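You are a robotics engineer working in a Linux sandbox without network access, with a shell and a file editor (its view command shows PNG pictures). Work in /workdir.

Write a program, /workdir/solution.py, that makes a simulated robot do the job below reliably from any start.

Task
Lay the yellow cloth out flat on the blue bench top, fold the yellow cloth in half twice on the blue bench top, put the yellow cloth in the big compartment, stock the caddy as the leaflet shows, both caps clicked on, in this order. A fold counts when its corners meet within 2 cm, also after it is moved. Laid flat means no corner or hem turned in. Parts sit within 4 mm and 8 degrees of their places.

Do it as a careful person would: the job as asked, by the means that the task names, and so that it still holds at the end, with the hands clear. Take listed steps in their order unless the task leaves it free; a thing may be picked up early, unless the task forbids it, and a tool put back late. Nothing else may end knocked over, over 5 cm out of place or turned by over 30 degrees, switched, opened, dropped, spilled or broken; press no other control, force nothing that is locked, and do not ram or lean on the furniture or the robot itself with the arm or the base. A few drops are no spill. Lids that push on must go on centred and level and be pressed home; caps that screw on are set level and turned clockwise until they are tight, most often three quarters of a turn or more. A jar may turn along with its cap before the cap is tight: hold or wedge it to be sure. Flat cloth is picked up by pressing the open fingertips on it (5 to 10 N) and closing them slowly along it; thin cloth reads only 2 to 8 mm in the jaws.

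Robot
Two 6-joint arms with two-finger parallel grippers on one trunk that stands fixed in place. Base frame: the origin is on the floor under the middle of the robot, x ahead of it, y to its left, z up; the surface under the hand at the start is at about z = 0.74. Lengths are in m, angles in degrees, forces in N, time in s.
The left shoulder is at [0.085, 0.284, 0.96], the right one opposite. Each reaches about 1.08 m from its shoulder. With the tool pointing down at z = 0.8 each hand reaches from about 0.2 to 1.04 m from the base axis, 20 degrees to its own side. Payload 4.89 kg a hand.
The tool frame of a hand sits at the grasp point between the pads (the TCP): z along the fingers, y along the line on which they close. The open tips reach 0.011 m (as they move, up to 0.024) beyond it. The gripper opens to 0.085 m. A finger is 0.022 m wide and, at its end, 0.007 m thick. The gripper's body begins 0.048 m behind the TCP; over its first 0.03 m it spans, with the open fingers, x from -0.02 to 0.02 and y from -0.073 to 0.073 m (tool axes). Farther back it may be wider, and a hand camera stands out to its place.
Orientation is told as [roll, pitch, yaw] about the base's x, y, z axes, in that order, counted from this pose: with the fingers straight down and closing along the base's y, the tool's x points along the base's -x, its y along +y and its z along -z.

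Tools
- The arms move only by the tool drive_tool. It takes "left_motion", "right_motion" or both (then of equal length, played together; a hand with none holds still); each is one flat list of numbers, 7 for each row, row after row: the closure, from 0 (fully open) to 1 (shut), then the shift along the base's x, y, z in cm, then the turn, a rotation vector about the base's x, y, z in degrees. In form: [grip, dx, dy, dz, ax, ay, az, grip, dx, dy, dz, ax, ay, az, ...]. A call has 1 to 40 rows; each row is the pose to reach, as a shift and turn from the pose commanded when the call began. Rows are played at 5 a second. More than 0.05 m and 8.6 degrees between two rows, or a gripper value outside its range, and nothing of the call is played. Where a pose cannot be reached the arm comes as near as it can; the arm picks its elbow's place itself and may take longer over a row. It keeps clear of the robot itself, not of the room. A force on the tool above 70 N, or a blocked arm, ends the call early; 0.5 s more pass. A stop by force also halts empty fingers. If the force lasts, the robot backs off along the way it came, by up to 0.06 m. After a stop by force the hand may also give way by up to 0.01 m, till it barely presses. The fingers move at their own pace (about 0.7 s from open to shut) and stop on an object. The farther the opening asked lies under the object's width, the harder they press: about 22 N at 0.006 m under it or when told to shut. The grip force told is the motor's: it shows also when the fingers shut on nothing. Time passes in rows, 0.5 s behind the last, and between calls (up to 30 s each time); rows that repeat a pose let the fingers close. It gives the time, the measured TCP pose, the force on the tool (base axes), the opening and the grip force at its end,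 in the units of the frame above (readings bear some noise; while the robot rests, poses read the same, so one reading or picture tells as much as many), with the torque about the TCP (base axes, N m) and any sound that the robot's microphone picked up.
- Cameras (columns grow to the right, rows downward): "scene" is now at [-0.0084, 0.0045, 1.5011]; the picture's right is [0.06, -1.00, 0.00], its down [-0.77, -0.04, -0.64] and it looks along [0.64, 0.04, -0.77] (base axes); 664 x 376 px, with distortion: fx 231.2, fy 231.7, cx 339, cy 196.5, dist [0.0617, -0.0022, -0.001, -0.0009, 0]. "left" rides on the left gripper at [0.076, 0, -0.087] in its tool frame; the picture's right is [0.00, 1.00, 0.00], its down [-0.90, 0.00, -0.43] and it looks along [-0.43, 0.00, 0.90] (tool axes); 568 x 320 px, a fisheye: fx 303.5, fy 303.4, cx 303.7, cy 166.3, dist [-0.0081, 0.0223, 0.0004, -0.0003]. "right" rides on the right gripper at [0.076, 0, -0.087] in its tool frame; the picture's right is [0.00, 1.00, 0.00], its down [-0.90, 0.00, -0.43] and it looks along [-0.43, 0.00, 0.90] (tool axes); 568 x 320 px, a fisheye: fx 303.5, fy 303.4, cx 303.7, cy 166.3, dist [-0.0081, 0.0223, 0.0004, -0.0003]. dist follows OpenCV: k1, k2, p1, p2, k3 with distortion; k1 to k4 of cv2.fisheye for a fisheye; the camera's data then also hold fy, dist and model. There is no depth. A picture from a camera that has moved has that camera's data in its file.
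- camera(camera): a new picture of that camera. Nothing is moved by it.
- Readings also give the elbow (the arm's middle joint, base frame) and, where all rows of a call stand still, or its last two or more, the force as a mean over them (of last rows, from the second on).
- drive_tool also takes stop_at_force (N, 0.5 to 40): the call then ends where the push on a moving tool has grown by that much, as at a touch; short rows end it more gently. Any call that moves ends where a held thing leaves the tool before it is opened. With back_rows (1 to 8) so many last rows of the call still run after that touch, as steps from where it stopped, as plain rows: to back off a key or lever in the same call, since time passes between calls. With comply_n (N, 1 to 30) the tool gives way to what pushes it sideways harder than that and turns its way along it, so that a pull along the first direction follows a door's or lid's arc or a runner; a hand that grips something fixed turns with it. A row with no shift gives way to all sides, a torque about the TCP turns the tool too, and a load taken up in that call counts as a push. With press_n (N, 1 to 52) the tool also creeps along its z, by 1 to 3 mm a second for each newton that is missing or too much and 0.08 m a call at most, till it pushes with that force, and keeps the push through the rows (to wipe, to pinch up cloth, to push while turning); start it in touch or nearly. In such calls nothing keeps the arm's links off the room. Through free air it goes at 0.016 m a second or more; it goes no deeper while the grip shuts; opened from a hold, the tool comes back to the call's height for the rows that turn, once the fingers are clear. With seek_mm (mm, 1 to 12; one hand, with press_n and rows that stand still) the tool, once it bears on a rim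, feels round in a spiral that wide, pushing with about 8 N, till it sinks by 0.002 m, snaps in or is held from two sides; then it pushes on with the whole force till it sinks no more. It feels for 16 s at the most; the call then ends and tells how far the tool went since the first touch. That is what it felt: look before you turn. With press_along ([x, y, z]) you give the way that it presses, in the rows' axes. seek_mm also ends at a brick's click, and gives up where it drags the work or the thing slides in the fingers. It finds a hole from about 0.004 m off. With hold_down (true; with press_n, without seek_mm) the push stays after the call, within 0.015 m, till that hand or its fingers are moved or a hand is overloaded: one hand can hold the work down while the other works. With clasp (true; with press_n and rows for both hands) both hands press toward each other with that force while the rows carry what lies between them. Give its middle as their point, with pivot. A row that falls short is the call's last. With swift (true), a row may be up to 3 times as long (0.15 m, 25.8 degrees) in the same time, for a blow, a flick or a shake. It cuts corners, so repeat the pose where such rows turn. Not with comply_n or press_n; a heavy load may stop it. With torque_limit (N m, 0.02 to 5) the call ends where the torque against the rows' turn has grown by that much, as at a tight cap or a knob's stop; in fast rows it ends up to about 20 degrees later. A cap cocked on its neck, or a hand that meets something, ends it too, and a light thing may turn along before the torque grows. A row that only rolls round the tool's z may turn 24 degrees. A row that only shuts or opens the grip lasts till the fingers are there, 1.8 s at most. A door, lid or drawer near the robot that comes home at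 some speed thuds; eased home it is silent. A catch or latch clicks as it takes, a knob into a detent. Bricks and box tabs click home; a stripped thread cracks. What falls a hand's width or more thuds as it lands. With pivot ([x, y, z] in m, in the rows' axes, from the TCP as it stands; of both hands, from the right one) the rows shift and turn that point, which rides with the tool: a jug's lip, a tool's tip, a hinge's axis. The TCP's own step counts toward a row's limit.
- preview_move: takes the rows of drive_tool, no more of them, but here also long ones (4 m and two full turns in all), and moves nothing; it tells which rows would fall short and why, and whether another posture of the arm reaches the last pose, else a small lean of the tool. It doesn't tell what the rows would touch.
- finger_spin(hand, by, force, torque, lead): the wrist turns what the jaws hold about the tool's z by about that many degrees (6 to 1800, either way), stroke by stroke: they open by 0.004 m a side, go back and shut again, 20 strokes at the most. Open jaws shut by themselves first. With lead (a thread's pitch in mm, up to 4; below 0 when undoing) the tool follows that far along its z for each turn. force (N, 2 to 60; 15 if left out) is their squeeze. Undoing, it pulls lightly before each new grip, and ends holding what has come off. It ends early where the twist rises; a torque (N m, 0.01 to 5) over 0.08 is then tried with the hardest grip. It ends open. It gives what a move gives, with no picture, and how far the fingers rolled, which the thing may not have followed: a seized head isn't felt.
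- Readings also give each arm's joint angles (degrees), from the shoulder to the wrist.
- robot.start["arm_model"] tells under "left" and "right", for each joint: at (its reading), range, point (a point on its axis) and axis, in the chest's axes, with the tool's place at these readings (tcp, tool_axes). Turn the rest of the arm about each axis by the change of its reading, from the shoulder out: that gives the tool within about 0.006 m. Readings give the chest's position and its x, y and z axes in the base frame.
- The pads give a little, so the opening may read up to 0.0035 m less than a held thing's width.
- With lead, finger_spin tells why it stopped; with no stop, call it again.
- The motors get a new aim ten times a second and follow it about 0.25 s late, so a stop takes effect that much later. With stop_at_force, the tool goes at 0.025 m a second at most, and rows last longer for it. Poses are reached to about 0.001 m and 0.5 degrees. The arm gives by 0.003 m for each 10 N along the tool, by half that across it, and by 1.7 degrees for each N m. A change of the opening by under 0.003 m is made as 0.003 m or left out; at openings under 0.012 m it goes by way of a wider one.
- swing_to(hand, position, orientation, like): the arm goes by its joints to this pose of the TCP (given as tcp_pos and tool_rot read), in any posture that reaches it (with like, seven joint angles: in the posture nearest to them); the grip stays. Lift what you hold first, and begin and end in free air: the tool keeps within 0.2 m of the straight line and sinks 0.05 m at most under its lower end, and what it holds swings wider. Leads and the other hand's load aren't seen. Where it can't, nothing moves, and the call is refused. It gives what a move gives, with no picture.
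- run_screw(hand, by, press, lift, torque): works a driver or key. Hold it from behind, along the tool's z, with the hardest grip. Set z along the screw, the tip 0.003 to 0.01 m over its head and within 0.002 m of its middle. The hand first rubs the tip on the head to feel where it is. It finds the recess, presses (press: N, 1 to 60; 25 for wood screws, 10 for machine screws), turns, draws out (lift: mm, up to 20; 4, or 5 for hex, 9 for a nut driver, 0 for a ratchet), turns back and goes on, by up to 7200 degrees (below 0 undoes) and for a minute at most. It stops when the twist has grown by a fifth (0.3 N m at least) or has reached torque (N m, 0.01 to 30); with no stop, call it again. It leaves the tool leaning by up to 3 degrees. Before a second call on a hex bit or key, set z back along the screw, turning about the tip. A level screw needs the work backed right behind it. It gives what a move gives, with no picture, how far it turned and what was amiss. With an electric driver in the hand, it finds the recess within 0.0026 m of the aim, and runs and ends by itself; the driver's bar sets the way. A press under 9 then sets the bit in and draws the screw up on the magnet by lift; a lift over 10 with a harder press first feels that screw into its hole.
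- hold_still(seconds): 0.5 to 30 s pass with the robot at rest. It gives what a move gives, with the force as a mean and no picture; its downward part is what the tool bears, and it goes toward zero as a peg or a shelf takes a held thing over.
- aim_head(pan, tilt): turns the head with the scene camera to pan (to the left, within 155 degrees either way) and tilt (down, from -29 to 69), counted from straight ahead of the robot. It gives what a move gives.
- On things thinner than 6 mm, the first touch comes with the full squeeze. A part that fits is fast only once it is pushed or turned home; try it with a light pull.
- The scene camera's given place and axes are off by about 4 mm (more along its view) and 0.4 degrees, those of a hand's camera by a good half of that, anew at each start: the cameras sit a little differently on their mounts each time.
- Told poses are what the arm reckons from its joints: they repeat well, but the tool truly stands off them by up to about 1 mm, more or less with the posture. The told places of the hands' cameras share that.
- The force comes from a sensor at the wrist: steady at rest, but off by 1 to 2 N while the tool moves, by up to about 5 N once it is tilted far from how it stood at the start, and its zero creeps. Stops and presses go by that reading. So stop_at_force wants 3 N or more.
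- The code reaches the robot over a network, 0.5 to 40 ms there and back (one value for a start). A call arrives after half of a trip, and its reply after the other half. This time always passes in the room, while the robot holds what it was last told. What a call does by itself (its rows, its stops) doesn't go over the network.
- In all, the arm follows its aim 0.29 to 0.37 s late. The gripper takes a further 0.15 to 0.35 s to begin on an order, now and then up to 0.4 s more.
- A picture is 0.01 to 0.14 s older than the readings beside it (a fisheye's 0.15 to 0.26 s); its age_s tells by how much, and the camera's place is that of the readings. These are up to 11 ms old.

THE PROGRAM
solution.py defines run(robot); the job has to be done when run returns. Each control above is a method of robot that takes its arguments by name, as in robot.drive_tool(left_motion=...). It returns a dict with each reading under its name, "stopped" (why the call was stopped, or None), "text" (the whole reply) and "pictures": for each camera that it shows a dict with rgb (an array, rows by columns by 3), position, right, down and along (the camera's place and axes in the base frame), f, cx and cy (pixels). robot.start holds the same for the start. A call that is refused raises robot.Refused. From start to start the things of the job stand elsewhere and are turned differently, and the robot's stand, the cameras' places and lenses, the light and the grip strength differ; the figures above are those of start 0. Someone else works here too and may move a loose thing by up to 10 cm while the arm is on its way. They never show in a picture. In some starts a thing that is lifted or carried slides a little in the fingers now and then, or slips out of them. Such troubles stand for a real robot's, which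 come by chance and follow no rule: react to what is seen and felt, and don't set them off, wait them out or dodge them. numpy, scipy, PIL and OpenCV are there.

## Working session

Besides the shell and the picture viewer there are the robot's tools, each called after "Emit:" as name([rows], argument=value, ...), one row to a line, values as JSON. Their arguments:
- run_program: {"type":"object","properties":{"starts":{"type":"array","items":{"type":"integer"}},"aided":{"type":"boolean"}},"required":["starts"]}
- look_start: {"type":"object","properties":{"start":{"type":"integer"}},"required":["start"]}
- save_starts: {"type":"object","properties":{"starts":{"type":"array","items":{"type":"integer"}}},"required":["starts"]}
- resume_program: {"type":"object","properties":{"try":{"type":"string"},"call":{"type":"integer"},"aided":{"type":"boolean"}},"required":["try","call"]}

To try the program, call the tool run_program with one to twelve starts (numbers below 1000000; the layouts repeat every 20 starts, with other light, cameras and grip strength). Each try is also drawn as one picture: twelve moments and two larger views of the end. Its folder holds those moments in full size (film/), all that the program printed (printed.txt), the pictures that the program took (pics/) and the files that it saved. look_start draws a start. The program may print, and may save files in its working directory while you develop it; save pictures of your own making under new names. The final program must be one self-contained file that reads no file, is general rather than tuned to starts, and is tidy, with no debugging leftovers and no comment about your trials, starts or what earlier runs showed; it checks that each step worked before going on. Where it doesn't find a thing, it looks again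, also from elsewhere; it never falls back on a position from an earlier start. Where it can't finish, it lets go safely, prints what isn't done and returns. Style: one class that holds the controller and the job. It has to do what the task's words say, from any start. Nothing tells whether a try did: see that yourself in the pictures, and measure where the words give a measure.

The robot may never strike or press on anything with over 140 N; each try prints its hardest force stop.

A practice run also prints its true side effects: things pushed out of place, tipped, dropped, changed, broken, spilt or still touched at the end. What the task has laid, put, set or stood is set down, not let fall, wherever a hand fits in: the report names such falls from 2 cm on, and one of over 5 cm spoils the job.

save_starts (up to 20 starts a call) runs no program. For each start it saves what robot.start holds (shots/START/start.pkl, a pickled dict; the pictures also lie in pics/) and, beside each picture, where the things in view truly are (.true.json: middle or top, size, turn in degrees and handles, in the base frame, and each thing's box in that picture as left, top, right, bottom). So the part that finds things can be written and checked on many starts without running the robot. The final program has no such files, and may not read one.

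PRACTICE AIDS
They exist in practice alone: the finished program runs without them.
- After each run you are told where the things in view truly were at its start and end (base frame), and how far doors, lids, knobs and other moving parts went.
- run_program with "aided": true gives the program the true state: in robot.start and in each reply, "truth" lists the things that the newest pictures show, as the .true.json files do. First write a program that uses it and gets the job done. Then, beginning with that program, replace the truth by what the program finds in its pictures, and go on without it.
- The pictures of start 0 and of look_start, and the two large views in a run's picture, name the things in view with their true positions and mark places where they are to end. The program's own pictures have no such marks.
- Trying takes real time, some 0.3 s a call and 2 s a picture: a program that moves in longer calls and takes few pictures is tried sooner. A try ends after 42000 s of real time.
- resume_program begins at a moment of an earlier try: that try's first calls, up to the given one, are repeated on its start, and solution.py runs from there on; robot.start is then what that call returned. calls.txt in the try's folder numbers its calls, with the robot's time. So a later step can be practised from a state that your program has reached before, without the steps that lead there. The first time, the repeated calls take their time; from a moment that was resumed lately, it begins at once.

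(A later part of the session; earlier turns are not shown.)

View /workdir/tmp/a.png

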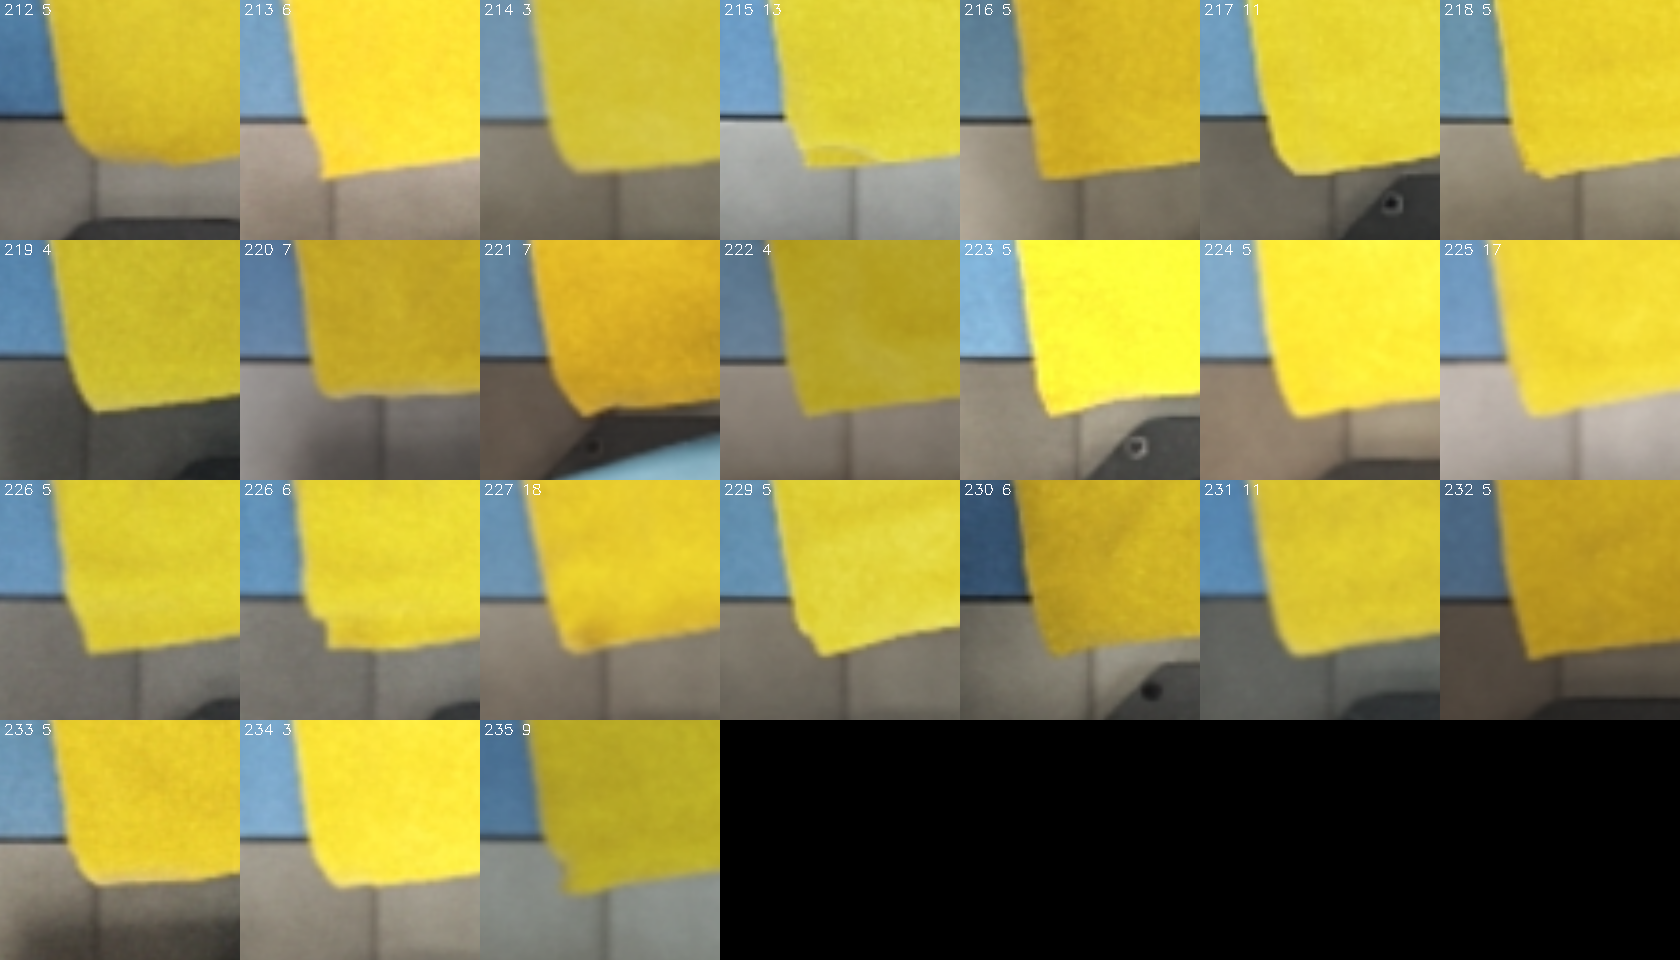

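```bash
cd /workdir && wc -l src/* && cat src/50_cloth*
```

```text
   101 src/00_head.py
   283 src/10_geom.py
   234 src/20_clothvis.py
   104 src/25_caddyvis.py
   161 src/30_parts.py
   140 src/40_motion.py
   569 src/50_cloth.py
   299 src/60_stock.py
    34 src/80_job.py
     4 src/90_main.py
  1929 total

    # ------------------------------------------------------------ looking at the cloth

    def spot_cloth(self, view):
        """The cloth's middle and breadth, roughly, in one picture."""
        mask = cloth_mask(from_above(view, self.free_grid, BENCH_Z + 0.005), self.free_grid.step)
        if mask.sum() * self.free_grid.step ** 2 < 0.003:
            return None
        points = self.free_grid.xy[mask]
        return (points.min(0) + points.max(0)) / 2, float(np.ptp(points, axis=0).max())

    def search_cloth(self):
        """Look for the cloth with the head, then with each hand."""
        self.park(*HANDS)
        found = self.spot_cloth(self.look("scene"))
        for hand, x in itertools.product(HANDS[::-1], (0.45, 0.7)):
            found = found or self.spot_cloth(self.view_from(hand, np.array([x, 0.25 * SIDE[hand]]), 0.4))
        return found

    def view_cloth(self, aside):
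        """A picture from straight above, a little to one side, with the left hand out of the way."""
        centre, breadth = self.cloth_at
        height = float(np.clip(1.6 * breadth, SURVEY_HEIGHT, 0.5))
        rot = leaned(yawed(-90), way(90), CAMERA_TILT)
        pos = xyz(centre + height * np.array([aside, -0.21]), BENCH_Z + height) - rot.apply(CAMERA_AT)
        goals = {"right": (pos, within_reach("right", pos, rot), 0.0)}
        if self.pos["left"][1] < centre[1] + 0.35:
            goals["left"] = np.array([0.45, centre[1] + 0.45, 1.05]), yawed(0), 0.0
        self.travel(goals, 0.9)
        return self.look("right")

    def survey_cloth(self):
        """The cloth as two pictures show it; looks again from elsewhere if it isn't where it was left."""
        for _ in range(4):
            self.cloth_at = self.cloth_at or self.search_cloth()
            if self.cloth_at is None:
                return None
            first, (centre, breadth) = self.view_cloth(-0.16), self.cloth_at
            self.cloth_at = self.spot_cloth(first)
            if self.cloth_at and abs(self.cloth_at[0][1] - centre[1]) + (self.cloth_at[1] - breadth) / 2 < 0.045:
                cloth = see_cloth([first, self.view_cloth(0.16)], self.cloth_at[0])
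                if cloth:
                    return cloth
        return None

    def choose_zone(self):
        """The middle of a free piece of bench, near the robot, to lay the cloth on."""
        grid = self.free_grid
        self.free = ndimage.binary_closing(self.free, iterations=3)
        for pose in self.parts.values():
            self.free &= np.linalg.norm(grid.xy - pose[0][:2], axis=-1) > 0.04
        overhung = self.free | np.roll(self.free, -round(0.03 / grid.step), 0)
        margin = ndimage.distance_transform_cdt(np.pad(overhung, 1))[1:-1, 1:-1] * grid.step - CLOTH / 2
        worth = np.minimum(margin, 0.085) - 0.25 * np.linalg.norm(grid.xy, axis=-1)
        best = np.unravel_index(np.argmax(worth), grid.shape)
        self.zone = grid.xy[best]
        self.bench_edge = grid.xy[np.flatnonzero(~self.free[:best[0], best[1]]).max(initial=0), best[1], 0] + 0.014
        self.feel_edge()
        return margin[best] > 0

    def feel_edge(self):
        """Find the bench's near edge more exactly, by touching it with the right hand's shut fingers."""
        start = np.array([self.bench_edge - 0.036, -0.16, BENCH_Z + TIP - 0.008])
        self.travel({"right": (start + 0.02 * UP, yawed(0), 1.0)}, 0.9)
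        if self.move("right", start, step=0.004, stop_at_force=4):
            self.move("right", start + [0.04, 0, 0], step=0.0013, stop_at_force=3)
            if self.reading["stopped"]:
                self.bench_edge = self.measured("right")[0][0] + 0.011
        self.follow({"right": (start,)}, {"right": (start + 0.08 * UP,)}, step=0.02)

    # ------------------------------------------------------------ handling the cloth

    def tip_of(self, hand):
        return self.pos[hand] - TIP * self.rot[hand].apply(UP)

    def has_cloth(self, hand):
        return self.grip[hand] == 1.0 and self.gap(hand) > 0.0007

    def pinch_turns(self, grasps, turn=0.0, gather=0.0):
        """For {hand: (spot, closing direction, opening)}, rotations that have both fingertips level and keep the hands
        clear, also when they have slid together by a length and after a turn."""
        obstacles, choices, middle = self.obstacles(), {}, np.mean([spot for spot, _, _ in grasps.values()], 0)
        for hand, (spot, closing, opening) in grasps.items():
            tip, choices[hand] = xyz(spot, self.floor_at(spot) + 0.004), []
            near = obstacles[np.linalg.norm(obstacles[:, :2] - spot, axis=1) < 0.25]
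            for flip, pitch in itertools.product((-90, 90), (0, -6, 6, -12, 12, -20, 20, -27, 27)):
                wanted = yawed(heading(closing) + flip) * pitched(pitch)
                pos, rot = tips_at(hand, tip, wanted)
                wrist = wrap(heading(closing) + flip - arm_heading(hand, pos))
                cost = (pitch / 25) ** 2 + math.degrees((rot * wanted.inv()).magnitude()) / 8 + abs(wrist) / 1000
                if max(abs(wrist), abs(wrist + turn)) < 150 and abs(rot.apply([0, 1, 0])[2]) < 0.04 and (
                        len(near) == 0 or hand_clearance(near, pos, rot, opening) > 0.006):
                    choices[hand].append((cost, pos + xyz(gather * unit(middle - spot), 0), rot, opening))
        best = (3.0, None)
        for chosen in itertools.product(*choices.values()):
            cost = sum(choice[0] for choice in chosen)
            if len(chosen) == 2 and cost < best[0]:
                room = min(hand_clearance(hand_points(*a[1:], 4), *b[1:]) for a, b in (chosen, chosen[::-1]))
                cost += 40 * max(0.034 - room, 0) + 3 * (room < 0.009)
            if cost < best[0]:
                best = cost, {hand: choice[2] for hand, choice in zip(grasps, chosen)}
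        return best[1]

    def pinch_pose(self, grasp, rot, up, layers, gap=None):
        """The pose of a hand over its grasp. At a side of several layers it leans, so that the outer finger
        sweeps the bench while the inner one stays where it pins them."""
        spot, outward, opening = grasp
        floor, gap = self.floor_at(spot) + up, gap or opening
        if not layers:
            return xyz(spot, floor) + TIP * rot.apply(UP), rot
        lean = leaned(yawed(0), -outward, math.degrees(math.atan2(layers * (CLOTH_THICK + 0.0003), opening)))
        pin = xyz(spot - outward * opening / 2, floor + layers * CLOTH_THICK)
        return pin + lean.apply(xyz(outward * gap / 2, 0) + tip_reach(gap) * rot.apply(UP)), lean * rot

    def closing_rows(self, hand, grasp, rot, layers, slide):
        """Rows that slide a hand from where it stands and shut it; on several layers it shuts step by step instead."""
        opening, shares = grasp[2], (0, 0, 0, 0.5, 1, 1) if slide.any() else (0, 0)
        rows = [(closure(opening), self.pos[hand] + share * slide, self.rot[hand]) for share in shares]
        if not layers:
            return rows + [(1.0, *rows[-1][1:])] * 2
        gaps = np.linspace(opening, 0.0145, math.floor((opening - 0.0145) / 0.0032) + 1)
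        asked = list(np.repeat(gaps[1:], 2)) + [0] * 4
        reached = list(np.linspace(opening, gaps[-1], 2 * len(gaps) - 1)) + [0.01, 0.006, 0.006]
        return rows + [(closure(ask), *self.pinch_pose(grasp, rot, 0, layers, gap)) for ask, gap in zip(asked, reached)]

    def pinch(self, grasps, rots, unmoved=None, gather=0.0, layers=0):
        """Press the open hands on the cloth, slide them toward each other by a length, shut them and lift them a little.

        With a survey given, the hands shut only if the cloth still lies as surveyed."""
        middle = np.mean([spot for spot, _, _ in grasps.values()], 0)
        slides = {hand: xyz(gather * unit(middle - spot), 0) for hand, (spot, _, _) in grasps.items()}
        lifts = {hand: xyz(-END_EASE * bool(layers) * outward, 0.025) for hand, (_, outward, _) in grasps.items()}

        def station(hands, up, opening=True):
            return {hand: (*self.pinch_pose(grasps[hand], rots[hand], up, layers), closure(grasps[hand][2]) if opening else None)
                    for hand in hands}

        if not self.travel(station(grasps, 0.05), 0.9):
            return False
        empty = list(grasps)
        for attempt in range(2):
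            self.follow(station(empty, 0.015), step=0.02)
            if not self.follow(station(empty, 0.0025 if layers else 0.004), step=0.005):
                break
            if unmoved and not attempt and any(has_moved(unmoved, self.look(hand), grasps[hand][0]) for hand in empty):
                break
            self.drive({hand: self.closing_rows(hand, grasps[hand], rots[hand], layers, slides[hand]) for hand in empty},
                       press_n=7 + 2 * attempt, press_along=[0, 0, -1])
            self.follow({hand: (self.tip_of(hand) + lifts[hand] + TIP * rots[hand].apply(UP), rots[hand]) for hand in empty},
                        step=0.012)
            empty = [hand for hand in grasps if not self.has_cloth(hand)]
            if not empty:
                return True
            self.follow(station(empty, 0.025))
        self.follow(station(grasps, 0.01, opening=False), step=0.012)
        self.let_go(grasps)
        return False

    def let_go(self, hands, opening=0.04):
        """Open the hands and lift them clear; cloth that is still held up is first brought down on the free bench."""
        tips = {hand: self.tip_of(hand) for hand in hands}
        if any(self.has_cloth(hand) and (tip[2] > BENCH_Z + 0.04 or tip[0] < self.bench_edge + 0.03) for hand, tip in tips.items()):
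            shift = xyz(self.zone - np.mean(list(tips.values()), 0)[:2], 0)
            self.carry(*({hand: tips_at(hand, xyz(tip + share * shift, max(tip[2], 0.9)), self.rot[hand])
                          for hand, tip in tips.items()} for share in (0, 1)))
            self.carry({hand: tips_at(hand, xyz(self.tip_of(hand), BENCH_Z + 0.015), self.rot[hand]) for hand in hands})
        self.open_and_leave(hands, opening)

    def open_and_leave(self, hands, opening, onward=(0, 0)):
        self.follow({hand: (None, None, closure(opening)) for hand in hands})
        self.follow(*({hand: tips_at(hand, self.tip_of(hand) + xyz(onward, up), self.rot[hand]) for hand in hands}
                      for up in (0.01, 0.06)), step=0.015)

    def carry(self, *stations, step=0.03):
        """Follow stations with the cloth; if a hand loses it on the way, go on with the other."""
        for station in [None] + [stations[-1]] * 2:
            if self.follow(*(stations if station is None else [station]), step=step):
                return True
            if max(np.linalg.norm(self.force(hand)) for hand in stations[0]) > 15:
                break
        return False

    def swing_cloth(self, middle, line, height):
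        """Lift the held cloth and take both hands, as one, to a middle, with the left toward a heading."""
        tips, rots = {hand: self.tip_of(hand) for hand in HANDS}, dict(self.rot)
        start = (tips["left"] + tips["right"]) / 2
        turn = wrap(line - heading(tips["left"] - tips["right"]))
        stations = []
        for share in np.linspace(0, 1, 5):
            z = min(height, start[2] + 0.13 + 1.5 * share * (height - start[2]))
            centre, rot = xyz(start + share * (xyz(middle, 0) - start), z), yawed(share * turn)
            stations.append({hand: tips_at(hand, centre + xyz(rot.apply(tips[hand] - start), 0), rot * rots[hand])
                             for hand in HANDS})
        return self.carry(*stations), {hand: yawed(turn) * rots[hand] for hand in HANDS}

    def pull_taut(self):
        """Draw the hands apart till the cloth between them is straight."""
        line = unit(self.tip_of("left") - self.tip_of("right"))
        more = line * (0.37 - dist(self.tip_of("left"), self.tip_of("right"))) / 2
        self.follow({hand: (self.pos[hand] + SIDE[hand] * more,) for hand in HANDS}, step=0.0013, stop_at_force=3)
        tension = max((self.force("right") - self.force("left")) @ line / 2, 0)
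        self.follow({hand: (self.pos[hand] - SIDE[hand] * line * (0.001 + 0.0005 * tension),) for hand in HANDS})

    def lay_down(self, stations, step):
        """Lower the hanging cloth while drawing it forward, so that it trails flat behind the hands."""
        return self.carry(stations[0]) and self.carry(*stations[1:], step=step)

    def over_edge(self, end):
        """Where the cloth waits, still over the bench, before it is drawn over the near edge to a place."""
        return np.array([self.bench_edge + 0.12, end[1]])

    def edge_stations(self, ends, rots, forward, height):
        """The way out past the bench's near edge, down, and on to the hands' ends; the edge smooths what trails over it.
        Where the left wrist would meet the right arm out there, the hands lean more and keep to the left."""
        back = np.mean([end[0] for end in ends.values()]) - self.bench_edge
        for lean, aside in ((10, 0.0), (30, 0.0), (30, 0.015), (30, 0.03), (30, 0.05), (30, 0.075)):
            out = (back + 0.06, height, lean), (back + 0.06, 0.04, 30), (back, 0.018, 30)
            if self.can_follow(lay_stations(ends, rots, forward, out, aside - 0.008)):
                break
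        onward = (max(back - 0.15, 0.015), 0.015, 0), (0, 0.013, 0)
        return lay_stations(ends, rots, forward, out, aside) + lay_stations(ends, rots, forward, onward)

    def pair_ends(self, middle, line):
        half = way(line) * dist(self.tip_of("left")[:2], self.tip_of("right")[:2]) / 2
        return {hand: middle + SIDE[hand] * half for hand in HANDS}

    # ------------------------------------------------------------ laying the cloth flat

    def point_grasp(self, cloth, corner):
        """A pinch across a pointed place, short of its tip, where both fingers find cloth."""
        closing = across(corner.inward)
        for depth in np.arange(0.016 + 0.014 * (corner.odds > 0.2), 0.045, 0.002):
            spot = corner.at + depth * corner.inward
            if read_map(cloth.grid, cloth.mask, [spot + 0.024 * closing, spot - 0.024 * closing]).min() > 0.5:
                return spot, closing, 0.045
        return corner.at + 0.028 * corner.inward, closing, 0.06

    def hem_grasp(self, cloth, corner, other, outward):
        """A pinch across a straight piece of hem, near a corner but clear of its tip; None if there is no such piece."""
        line = unit(other - corner)
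        along, out = (cloth.edge - corner) @ line, (cloth.edge - corner) @ outward
        for inset in np.arange(0.03, 0.075, 0.006):
            hem = out[(np.abs(out) < 0.04) & (np.abs(along - inset) < 0.011)]
< truncated lines 256-339 >
...S, 0.045)
        if laid and by_hem:
            self.iron({hand: (self.tip_of(hand)[:2] + 0.008 * forward, 0.042 * forward + [0, 0.004 * SIDE[hand]])
                       for hand in HANDS}, dict(self.rot))
        self.cloth_at, self.laid_toward = (self.zone, CLOTH + 0.03), forward

    def shake_out(self, cloth, tried, doubled):
        """Lift the cloth by one place with one hand and draw it out on the free piece of bench.

        A corner's pinch would keep a doubled cloth doubled, so that is lifted by the middle of its top layer."""
        corners = sorted(cloth.corners, key=lambda corner: sum(dist(corner.at, spot) < 0.04 for spot in tried) - corner.odds)
        middle = cloth.grid.xy.reshape(-1, 2)[np.argmax(ndimage.distance_transform_edt(cloth.mask))]
        places = [(middle, (middle, way(90), TOP_LAYER))] * doubled
        for place, grasp in places + [(corner.at, self.point_grasp(cloth, corner)) for corner in corners]:
            hand = "right" if place[1] < self.zone[1] + 0.3 else "left"
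            grasps = {hand: grasp}
            rots = self.pinch_turns(grasps)
            if rots:
                break
        else:
            return
        tried.append(place)
        self.park(*(other for other in HANDS if other != hand))
        if self.pinch(grasps, rots):
            self.carry({hand: tips_at(hand, xyz(self.tip_of(hand), BENCH_Z + 0.46), rots[hand])})
            middle = self.zone + [0, 0.1 * (hand == "left")]
            self.lay_down(lay_stations({hand: middle - [0.13, 0]}, rots, way(180), LAY_BY_ONE_POINT), 0.02)
            self.let_go([hand])
            self.cloth_at, self.laid_toward = (middle + [0.05, 0], 0.4), np.zeros(2)
            tried.clear()

    def lay_flat(self):
        """Spread the cloth again and again till it lies flat, or as flat as it will; gives its survey."""
        tried, widest, stalls, shakes, finishes = [], 0.0, 0, 0, 0
        for _ in self.lays:
            cloth = self.survey_cloth()
            if cloth is None or (self.zone is None and not self.choose_zone()):
                return None
            if is_flat(cloth, min(finishes, CURLED) if finishes < 9 else DOG_EARED):
                return cloth
            crosswise = cloth.spread < min(widest + 0.03, 0.93)
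            stalls = 0 if cloth.spread > min(widest + 0.06, 0.72) else stalls + 1
            widest = max(widest, cloth.spread)
            folded = is_folded(cloth) and not shakes
            plan = self.choose_hold(cloth, tried, crosswise, finishes > 0) if stalls < 3 and not folded else None
            if plan is None:
                self.shake_out(cloth, tried, folded or shakes % 2 == 1)
                widest, stalls, shakes = 0.0, 0, shakes + 1
            elif self.pinch(*plan[:2], gather=0.0 if plan[3] else GATHER):
                self.spread_out(*plan[2:])
                finishes += cloth.spread > 0.93
                tried.clear()
            else:
                tried += [spot for spot, _, _ in plan[0].values()]
        return None

    # ------------------------------------------------------------ folding and stowing the cloth

    def overhang_spot(self):
        """Where the halved cloth's open corner is to overhang, so that the scooping hand keeps clear of the parts."""
        obstacles = self.obstacles()
        for aside in (0.11, 0.09, 0.07, 0.05):
            hem = np.array([self.bench_edge - SCOOP_TRACK, self.zone[1] + aside])
            if arm_clearance(obstacles, "right", *hem_scoop(hem)[1]["right"][:2], FULL_OPENING) > 0.012:
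                break
        return np.array([self.bench_edge - OVERHANG, hem[1]])

    def fold_once(self, cloth):
        """Lift the cloth by the middles of its left and right side, and draw it on over the bench's edge so that
        the halves lie on each other."""
        corners = corners_from(cloth, way(90))
        middles = corners[:2].mean(0), corners[2:].mean(0)
        line, forward = unit(middles[0] - middles[1]), way(STRIP_HEADING - 90)
        grasps = {hand: (middle - SIDE[hand] * 0.015 * line + 0.001 * across(line), across(line), 0.045)
                  for hand, middle in zip(HANDS, middles)}
        rots = self.pinch_turns(grasps, wrap(STRIP_HEADING - heading(line)))
        if not (rots and self.pinch(grasps, rots, cloth)):
            return
        end, height = self.overhang_spot() - CLOTH / 2 * way(STRIP_HEADING) + TRAIL * forward, CLOTH / 2 + 0.03
        lifted, rots = self.swing_cloth(self.over_edge(end), STRIP_HEADING, BENCH_Z + height)
        if lifted and all(map(self.has_cloth, HANDS)) and self.lay_down(
                self.edge_stations(self.pair_ends(end, STRIP_HEADING), rots, forward, height), 0.012):
            self.open_and_leave(HANDS, 0.026, 0.025 * forward)
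        else:
            self.let_go(HANDS)
        self.cloth_at = end - 0.06 * forward, CLOTH

    def scoop(self, hem):
        """Take both layers of an overhanging corner by their faces; tells if the right hand has them."""
        path = hem_scoop(hem)
        if not (self.travel(path[0], 0.9) and self.follow(*path[1:], step=0.005, stop_at_force=8)):
            return False
        self.follow(*hem_scoop(hem, (0.07, 0.058, 0.046, 0.035, 0.025, 0.015, 0.015, 0, 0), HEM_SCOOP[-1:]), step=0.02)
        return self.gap("right") > 1.6 * CLOTH_THICK

    def unscoop(self, hem):
        self.follow(*hem_scoop(hem, (0, 0.04, 0.04), HEM_SCOOP[-1:]), *hem_scoop(hem, (0.04,), HEM_SCOOP[:1]), step=0.01)

    def fold_again(self, cloth):
        """Take the halved cloth by both corners of its left end, and lay them on those of its right end.

        That end may be drawn along a little, so the hands look at it again before they come down."""
        far_left, near_left, near_right, far_right = corners_from(cloth, way(90))
        outward = unit(far_left + CLOTH / 2 * unit(near_left - far_left) - near_right)
        near = across(outward)
        ends = {hand: reach_of(cloth, far_left + inset * near, outward, 0.008) for hand, inset in zip(HANDS, (0.016, 0.105))}
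        goals = {hand: reach_of(cloth, start, -outward, 0.008)
                 for hand, start in zip(HANDS, (far_right + 0.016 * near, near_right - 0.024 * near))}
        open_side = reach_of(cloth, goals["right"] + 0.022 * outward, near, 0.004)
        hem = crossing(ends["right"], near, np.array([self.bench_edge - SCOOP_TRACK, 0]), way(90))
        grasps = {"left": (ends["left"] + (END_OPENING / 2 - END_BITE) * outward, outward, END_OPENING)}
        rots = {hand: yawed(heading(outward) + 90 * SIDE[hand]) for hand in HANDS}
        self.travel({"left": (xyz(far_left + [0.06, 0.2], 1.0), rots["left"])}, 1.0)
        scooped = self.scoop(hem)
        starts = {"right": self.tip_of("right")[:2]}
        upright = tips_at("right", xyz(starts["right"] - 0.016 * outward - 0.003 * near, BENCH_Z + 0.012), leaned(rots["right"], -near, 4))
        if not (scooped and self.follow({"right": upright}) and self.pinch(grasps, rots, layers=2)):
            self.park("left")
            self.unscoop(hem)
            return
        starts["left"] = self.tip_of("left")[:2] + END_EASE * outward
        spans = {hand: (2 * starts[hand] - ends[hand] - goals[hand]) @ outward * outward + 0.002 * outward + 0.003 * near
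                 for hand in HANDS}

        def arc(stations, drifts):
            for share, up, roll, lean in stations:
                turned = {"left": leaned(rots["left"], near, lean), "right": leaned(rots["right"], outward, roll)}
                yield {hand: tips_over(hand, xyz(starts[hand] - share * spans[hand] + drifts[hand], BENCH_Z + up), rot)
                       for hand, rot in turned.items()}

        carried = self.carry(*arc(FOLD_ARC[:-1], dict.fromkeys(HANDS, 0.0)), step=0.012)
        if carried:
            views = {hand: self.look(hand) for hand in HANDS}
            aside = drift_seen(views["right"], open_side, near)
            drifts = {hand: drift_seen(views[hand], goals[hand], -outward) + aside for hand in HANDS}
            carried = self.carry(*arc(FOLD_ARC[-2:], drifts), step=0.012)
        if carried:
            self.open_and_leave(HANDS, 0.024, -0.035 * outward)
        else:
            self.let_go(HANDS)
        self.cloth_at = far_right + CLOTH / 4 * (outward + near), 0.2

    def plan_scoop(self, corners, fold, facing, pinning):
        """How far to slide the folded cloth for the near corner of its outer fold to overhang the bench's edge, and how far
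        the left hand is to lean there, so that its arm keeps off the parts, the body and the right arm. None if it can't."""
        obstacles, room = self.obstacles(), (self.caddy[:2] - fold) @ across(self.far_side()) - CADDY_HALF[0] - 0.17
        for lean, aside in sorted(itertools.product((38, 31), 0.025 * np.arange(-3, 6)), key=lambda c: abs(c[1]) - 0.008 * c[0]):
            shift = np.array([min(self.bench_edge - 0.026 - corners[1][0], 0), aside])
            path = fold_scoop(np.array([self.bench_edge - SCOOP_TRACK, corners[1][1] + aside]), fold + shift, facing, lean)
            pinned = {"right": (pinning[0] + xyz(shift, 0), pinning[1])}
            fits = aside < room if aside > 0 else aside == 0 or read_map(self.free_grid, self.free, corners[3] + shift) > 0.5
            if (fits and min(arm_clearance(obstacles, "left", *station["left"][:2], 0.05) for station in path) > 0.015
                    and self.can_follow([{**station, **pinned} for station in self.route(path[0], 0.85) + path])):
                return shift, lean
        return None

    def take_by_fold(self, cloth):
        """Take all layers of the folded cloth by their faces, at the middle of its outer fold; gives the way it faces, or None.

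        The right hand presses on the cloth, slides it to the bench's edge and holds it down, while the left one scoops it.
        A stiff fold bulges up and is seen farther back; the finger slides less deep under it, so as not to drag it along."""
        corners = corners_from(cloth, way(90))
        along = unit(corners[0] - corners[1])
        facing = across(along)
        fold = reach_of(cloth, corners.mean(0), facing)
        hover, near, pinning = ((*tips_at("right", xyz(fold - 0.09 * facing + 0.02 * along, BENCH_Z + up),
                                          leaned(yawed(heading(facing)), facing, 22)), closure(0.04)) for up in (0.04, 0.009, 0.004))
        plan = self.travel({"left": PARKED["left"], "right": hover}, 0.9) and self.plan_scoop(corners, fold, facing, pinning)
        if not plan:
            return None
        shift, lean = plan
        self.follow({"right": near}, step=0.006)
        shares = [0, 0, 0, *np.linspace(0, 1, 2 + int(np.linalg.norm(shift) / 0.0037)), 1]
        self.drive({"right": [(near[2], near[0] + share * xyz(shift, 0), near[1]) for share in shares]},
                   press_n=6, press_along=[0, 0, -1], hold_down=True)
        fold = fold + shift
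        self.cloth_at = fold - CLOTH / 4 * facing, 0.2
        if self.travel({"left": lower_tip_at(xyz(fold + 0.014 * facing, BENCH_Z + 0.03), scooping(facing, lean), 0.045)}, 0.85):
            drift = drift_seen(self.look("left"), fold, facing)
            track = fold + drift + np.clip(-drift @ facing - 0.003, 0, 0.008) * facing
            corner = crossing(track, along, np.array([self.bench_edge - SCOOP_TRACK, 0]), way(90))
            bite, rot = xyz(fold + drift + [0, FOLD_SCOOP[-1][0]], BENCH_Z + FOLD_SCOOP[-1][1]), scooping(facing, lean)
            if self.follow(*fold_scoop(corner, track, facing, lean), {"left": lower_tip_at(bite, rot, 0.045)}, step=0.005):
                self.follow(*({"left": lower_tip_at(bite + 0.004 * UP, rot, gap)} for gap in (0.035, 0.025, 0.015, 0.015, 0, 0)),
                            step=0.02)
        held = self.has_cloth("left") and self.gap("left") > 1.6 * CLOTH_THICK
        if not held:
            self.follow({"left": (None, None, closure(0.045))}, {"left": (self.pos["left"] + xyz(0.04 * facing, 0.03),)}, step=0.01)
        self.move("right", self.pos["right"] + 0.05 * UP, step=0.01)
        self.park("right")
        return facing if held else None

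    def stow(self, cloth):
        """Draw the folded cloth by its outer fold over the caddy's wall into the big compartment.

        It is never hung up, for its inner layers would slide out."""
        facing, lead = self.take_by_fold(cloth), across(self.far_side())
        if facing is None:
            return
        start, wall, middle = self.tip_of("left")[:2], self.caddy[:2] - CADDY_HALF[0] * lead, placed(self.caddy, COMPARTMENT_AT)
        first, last = start - AXLE * facing, wall - (AXLE + 0.06) * lead
        track = bezier(first, first + 0.05 * facing, last - 0.06 * lead, last, count=24)
        ways = np.vstack([facing, unit(track[2:] - track[:-2]), lead])
        bend = track + AXLE * ways
        heights = np.interp((wall - bend) @ lead, (0.06, 0.14), (CADDY_RIM + 0.035, BENCH_Z + 0.02))
        tips = [*np.c_[bend, heights], xyz(wall + 0.05 * lead, CADDY_RIM + 0.03), xyz(middle + 0.018 * lead, CADDY_RIM + 0.02),
                xyz(middle + 0.042 * lead, CADDY_FLOOR + 0.022), xyz(middle + 0.056 * lead, CADDY_FLOOR + 0.01)]
        if self.carry(*({"left": tips_at("left", tip, yawed(heading(forward) - 90))}
                        for tip, forward in itertools.zip_longest(tips, ways, fillvalue=lead)), step=0.012):
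            self.open_and_leave(["left"], 0.024)
        else:
            self.let_go(["left"])
        self.cloth_at = middle, 0.2

    def is_stowed(self, cloth):
        inside = np.abs(seen_from(self.caddy, cloth.edge) - COMPARTMENT_AT).max() < COMPARTMENT_HALF + 0.024
        return inside and is_quartered(cloth, raised=0.019)

    def work_on(self, cloth, step, was_ready, is_done):
        """Do a step on the cloth, again if it left the cloth as it was; gives the survey that shows it done, or None."""
        for _ in range(4):
            step(cloth)
            cloth = self.survey_cloth()
            if cloth and is_done(cloth):
                return cloth
            if not (cloth and was_ready(cloth)):
                break
        return None

    def put_cloth_away(self):
        """Lay the cloth flat, fold it twice and stow it, from the beginning again if a step fails; gives what isn't done."""
        steps = {"folding the cloth once": (self.fold_once, lambda cloth: is_flat(cloth, DOG_EARED), is_halved),
                 "folding it again": (self.fold_again, is_halved, is_tidy),
                 "putting it in the big compartment": (self.stow, is_quartered, self.is_stowed)}
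        for _ in range(3):
            cloth = flat = self.lay_flat()
            undone = [] if flat and is_flat(flat, CURLED) else ["laying the cloth flat"]
            for name, step in steps.items():
                cloth = cloth and self.work_on(cloth, *step)
                undone += [] if cloth else [name]
            if cloth or not flat:
                break
        return undone
```

```bash
cd /workdir && sed -n 250,342p src/50_cloth.py
```

```text
        Of a cloth that is nearly spread, the hem is preferred that is likely to be turned, as the sides next to it are short.
        A corner that stays turned in is made to trail, best over the bench's edge and on the right."""
        sides = []
        if cloth.quad and cloth.spread > 0.72:
            ends = [SimpleNamespace(at=at, odds=max(corner.odds * (dist(corner.at, at) < 0.015) for corner in cloth.corners))
                    for at in cloth.quad.corners]
            sides = [(*pair, k) for k in range(4) for pair in itertools.permutations((ends[k], ends[(k + 1) % 4]))]
        for a, b, side in sides + [(a, b, None) for a, b in itertools.permutations(cloth.corners, 2)]:
            apart, hem, line, is_side = dist(a.at, b.at), runs_along(cloth, a.at, b.at), unit(a.at - b.at), side is not None
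            if apart < 0.14 or line[1] < -0.25:
                continue
            outward = across(line) * np.sign(across(line) @ (a.at - cloth.centre))
            worth = (a.odds + 0.06 + 0.3 * is_side) * (b.odds + 0.06 + 0.3 * is_side) * (1 + 2 * hem ** 2)
            worth *= 0.15 + math.exp(-((CLOTH - apart) / 0.05) ** 2) if cloth.spread > 0.6 else min(apart, 0.24)
            worth *= np.interp(length_spanned(cloth, a.at, b.at), (0.62, 0.82), (1, 0.12)) if cloth.spread < 0.3 else 1
            worth *= (0.05 if apart > 1.05 * CLOTH else 1) * (1 + 0.3 * line[1] + 0.1 * line[0])
            held_last = hem * outward @ self.laid_toward
            worth *= 4 ** -held_last * (0.05 if held_last > 0.7 and cloth.spread > 0.93 else 1)
            worth *= 0.1 + line[0] ** 2 if crosswise else 1
            if is_side and cloth.spread > 0.93 and stubborn and cloth.quad.blunt.max() > 0.0078:
                turned = np.argmax(cloth.quad.blunt)
                worth *= 1 if (turned - side) % 4 < 2 else 60 if outward @ across(line) < 0 else 20
                worth *= 1 if (cloth.quad.corners[turned] - cloth.centre) @ line > 0 else 4
            elif is_side and cloth.spread > 0.93:
                worth *= math.exp((CLOTH - cloth.quad.sides[[side - 1, side - 3]].min()) / 0.006)
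            worth *= 0.4 ** sum(dist(corner.at, spot) < 0.04 for corner in (a, b) for spot in tried)
            grasps = [self.hem_grasp(cloth, one.at, other.at, outward) for one, other in ((a, b), (b, a))]
            true_hem = hem > 0.9 and abs(apart / CLOTH - 0.97) < 0.06 and min(a.odds, b.odds) > 0.25
            if all(grasps) and (true_hem or is_side and hem > 0.7 and 0.8 < apart / CLOTH < 1.06):
                yield worth * (10 if cloth.spread > 0.72 else 1.5), grasps, outward, True
            elif not is_side:
                yield worth, [self.point_grasp(cloth, corner) for corner in (a, b)], outward, False

    def choose_hold(self, cloth, tried, crosswise, stubborn):
        """The best hold within reach: grasps, rotations, which way to lay the cloth the same side up, and if it is a hem.

        A hold that is crosswise to the last one opens the folds which that one kept."""
        holds = sorted(self.cloth_holds(cloth, tried, crosswise, stubborn), key=lambda hold: -hold[0])
        for _, (left, right), outward, by_hem in holds[:10]:
            grasps, turn = {"left": left, "right": right}, wrap(90 - heading(left[0] - right[0]))
            on_bench = read_map(self.free_grid, self.free, [left[0], right[0]]).min() > 0.5
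            rots = on_bench and self.pinch_turns(grasps, turn, 0.0 if by_hem else GATHER)
            if not rots:
                continue
            poses = {hand: self.pinch_pose(grasps[hand], rots[hand], 0, 0) for hand in HANDS}
            slide = xyz(unit(right[0] - left[0]), 0) * (0.0 if by_hem else GATHER + 0.008)
            slid = {hand: (pos + SIDE[hand] * slide, rot) for hand, (pos, rot) in poses.items()}
            if self.can_follow(self.route(poses, 0.9) + [slid]):
                return grasps, rots, way(0 if way(heading(outward) + turn)[0] > 0 else 180), by_hem
        return None

    def iron(self, strokes, rots):
        """Press the shut fingertips lightly on the cloth and stroke it out, for {hand: (start, stroke)}."""
        self.follow(*({hand: (*tips_at(hand, xyz(start, BENCH_Z + up), rots[hand]), 1.0) for hand, (start, _) in strokes.items()}
                      for up in (0.04, 0.03, 0.004)), step=0.012)
        self.drive({hand: [(1.0, self.pos[hand] + share * xyz(stroke, 0), self.rot[hand])
                           for share in (0, 0, 0, 0, 0.25, 0.5, 0.75, 1)] for hand, (_, stroke) in strokes.items()},
                   press_n=4, press_along=[0, 0, -1])
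        self.follow({hand: (self.pos[hand] + 0.06 * UP,) for hand in strokes}, step=0.02)

    def spread_out(self, forward, by_hem):
        """Hang the pinched cloth between the hands and lay it on the free piece of bench, the held side leading."""
        path = LAY_BY_HEM if by_hem else LAY_BY_POINTS
        back, up, _ = path[0]
        end = self.zone + forward * (CLOTH / 2 - HEM_BITE)
        lifted, rots = self.swing_cloth(self.over_edge(end) if forward[0] > 0 else end - back * forward, 90, BENCH_Z + up)
        if lifted and all(map(self.has_cloth, HANDS)):
            self.pull_taut()
        ends = self.pair_ends(end, 90)
        if forward[0] < 0:
            stations = lay_stations(ends, rots, forward, path)
        elif all(map(self.has_cloth, HANDS)):
            stations = self.edge_stations(ends, rots, forward, up) + lay_stations(ends, rots, forward, path[-1:])
        else:
            stations = lay_stations(ends, rots, forward, ((end[0] - self.over_edge(end)[0], up, 0),) + path[-2:])
        laid = lifted and self.lay_down(stations, 0.02)
        self.let_go(HANDS, 0.045)
        if laid and by_hem:
            self.iron({hand: (self.tip_of(hand)[:2] + 0.008 * forward, 0.042 * forward + [0, 0.004 * SIDE[hand]])
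                       for hand in HANDS}, dict(self.rot))
        self.cloth_at, self.laid_toward = (self.zone, CLOTH + 0.03), forward

    def shake_out(self, cloth, tried, doubled):
        """Lift the cloth by one place with one hand and draw it out on the free piece of bench.

        A corner's pinch would keep a doubled cloth doubled, so that is lifted by the middle of its top layer."""
        corners = sorted(cloth.corners, key=lambda corner: sum(dist(corner.at, spot) < 0.04 for spot in tried) - corner.odds)
        middle = cloth.grid.xy.reshape(-1, 2)[np.argmax(ndimage.distance_transform_edt(cloth.mask))]
        places = [(middle, (middle, way(90), TOP_LAYER))] * doubled
        for place, grasp in places + [(corner.at, self.point_grasp(cloth, corner)) for corner in corners]:
            hand = "right" if place[1] < self.zone[1] + 0.3 else "left"
            grasps = {hand: grasp}
```

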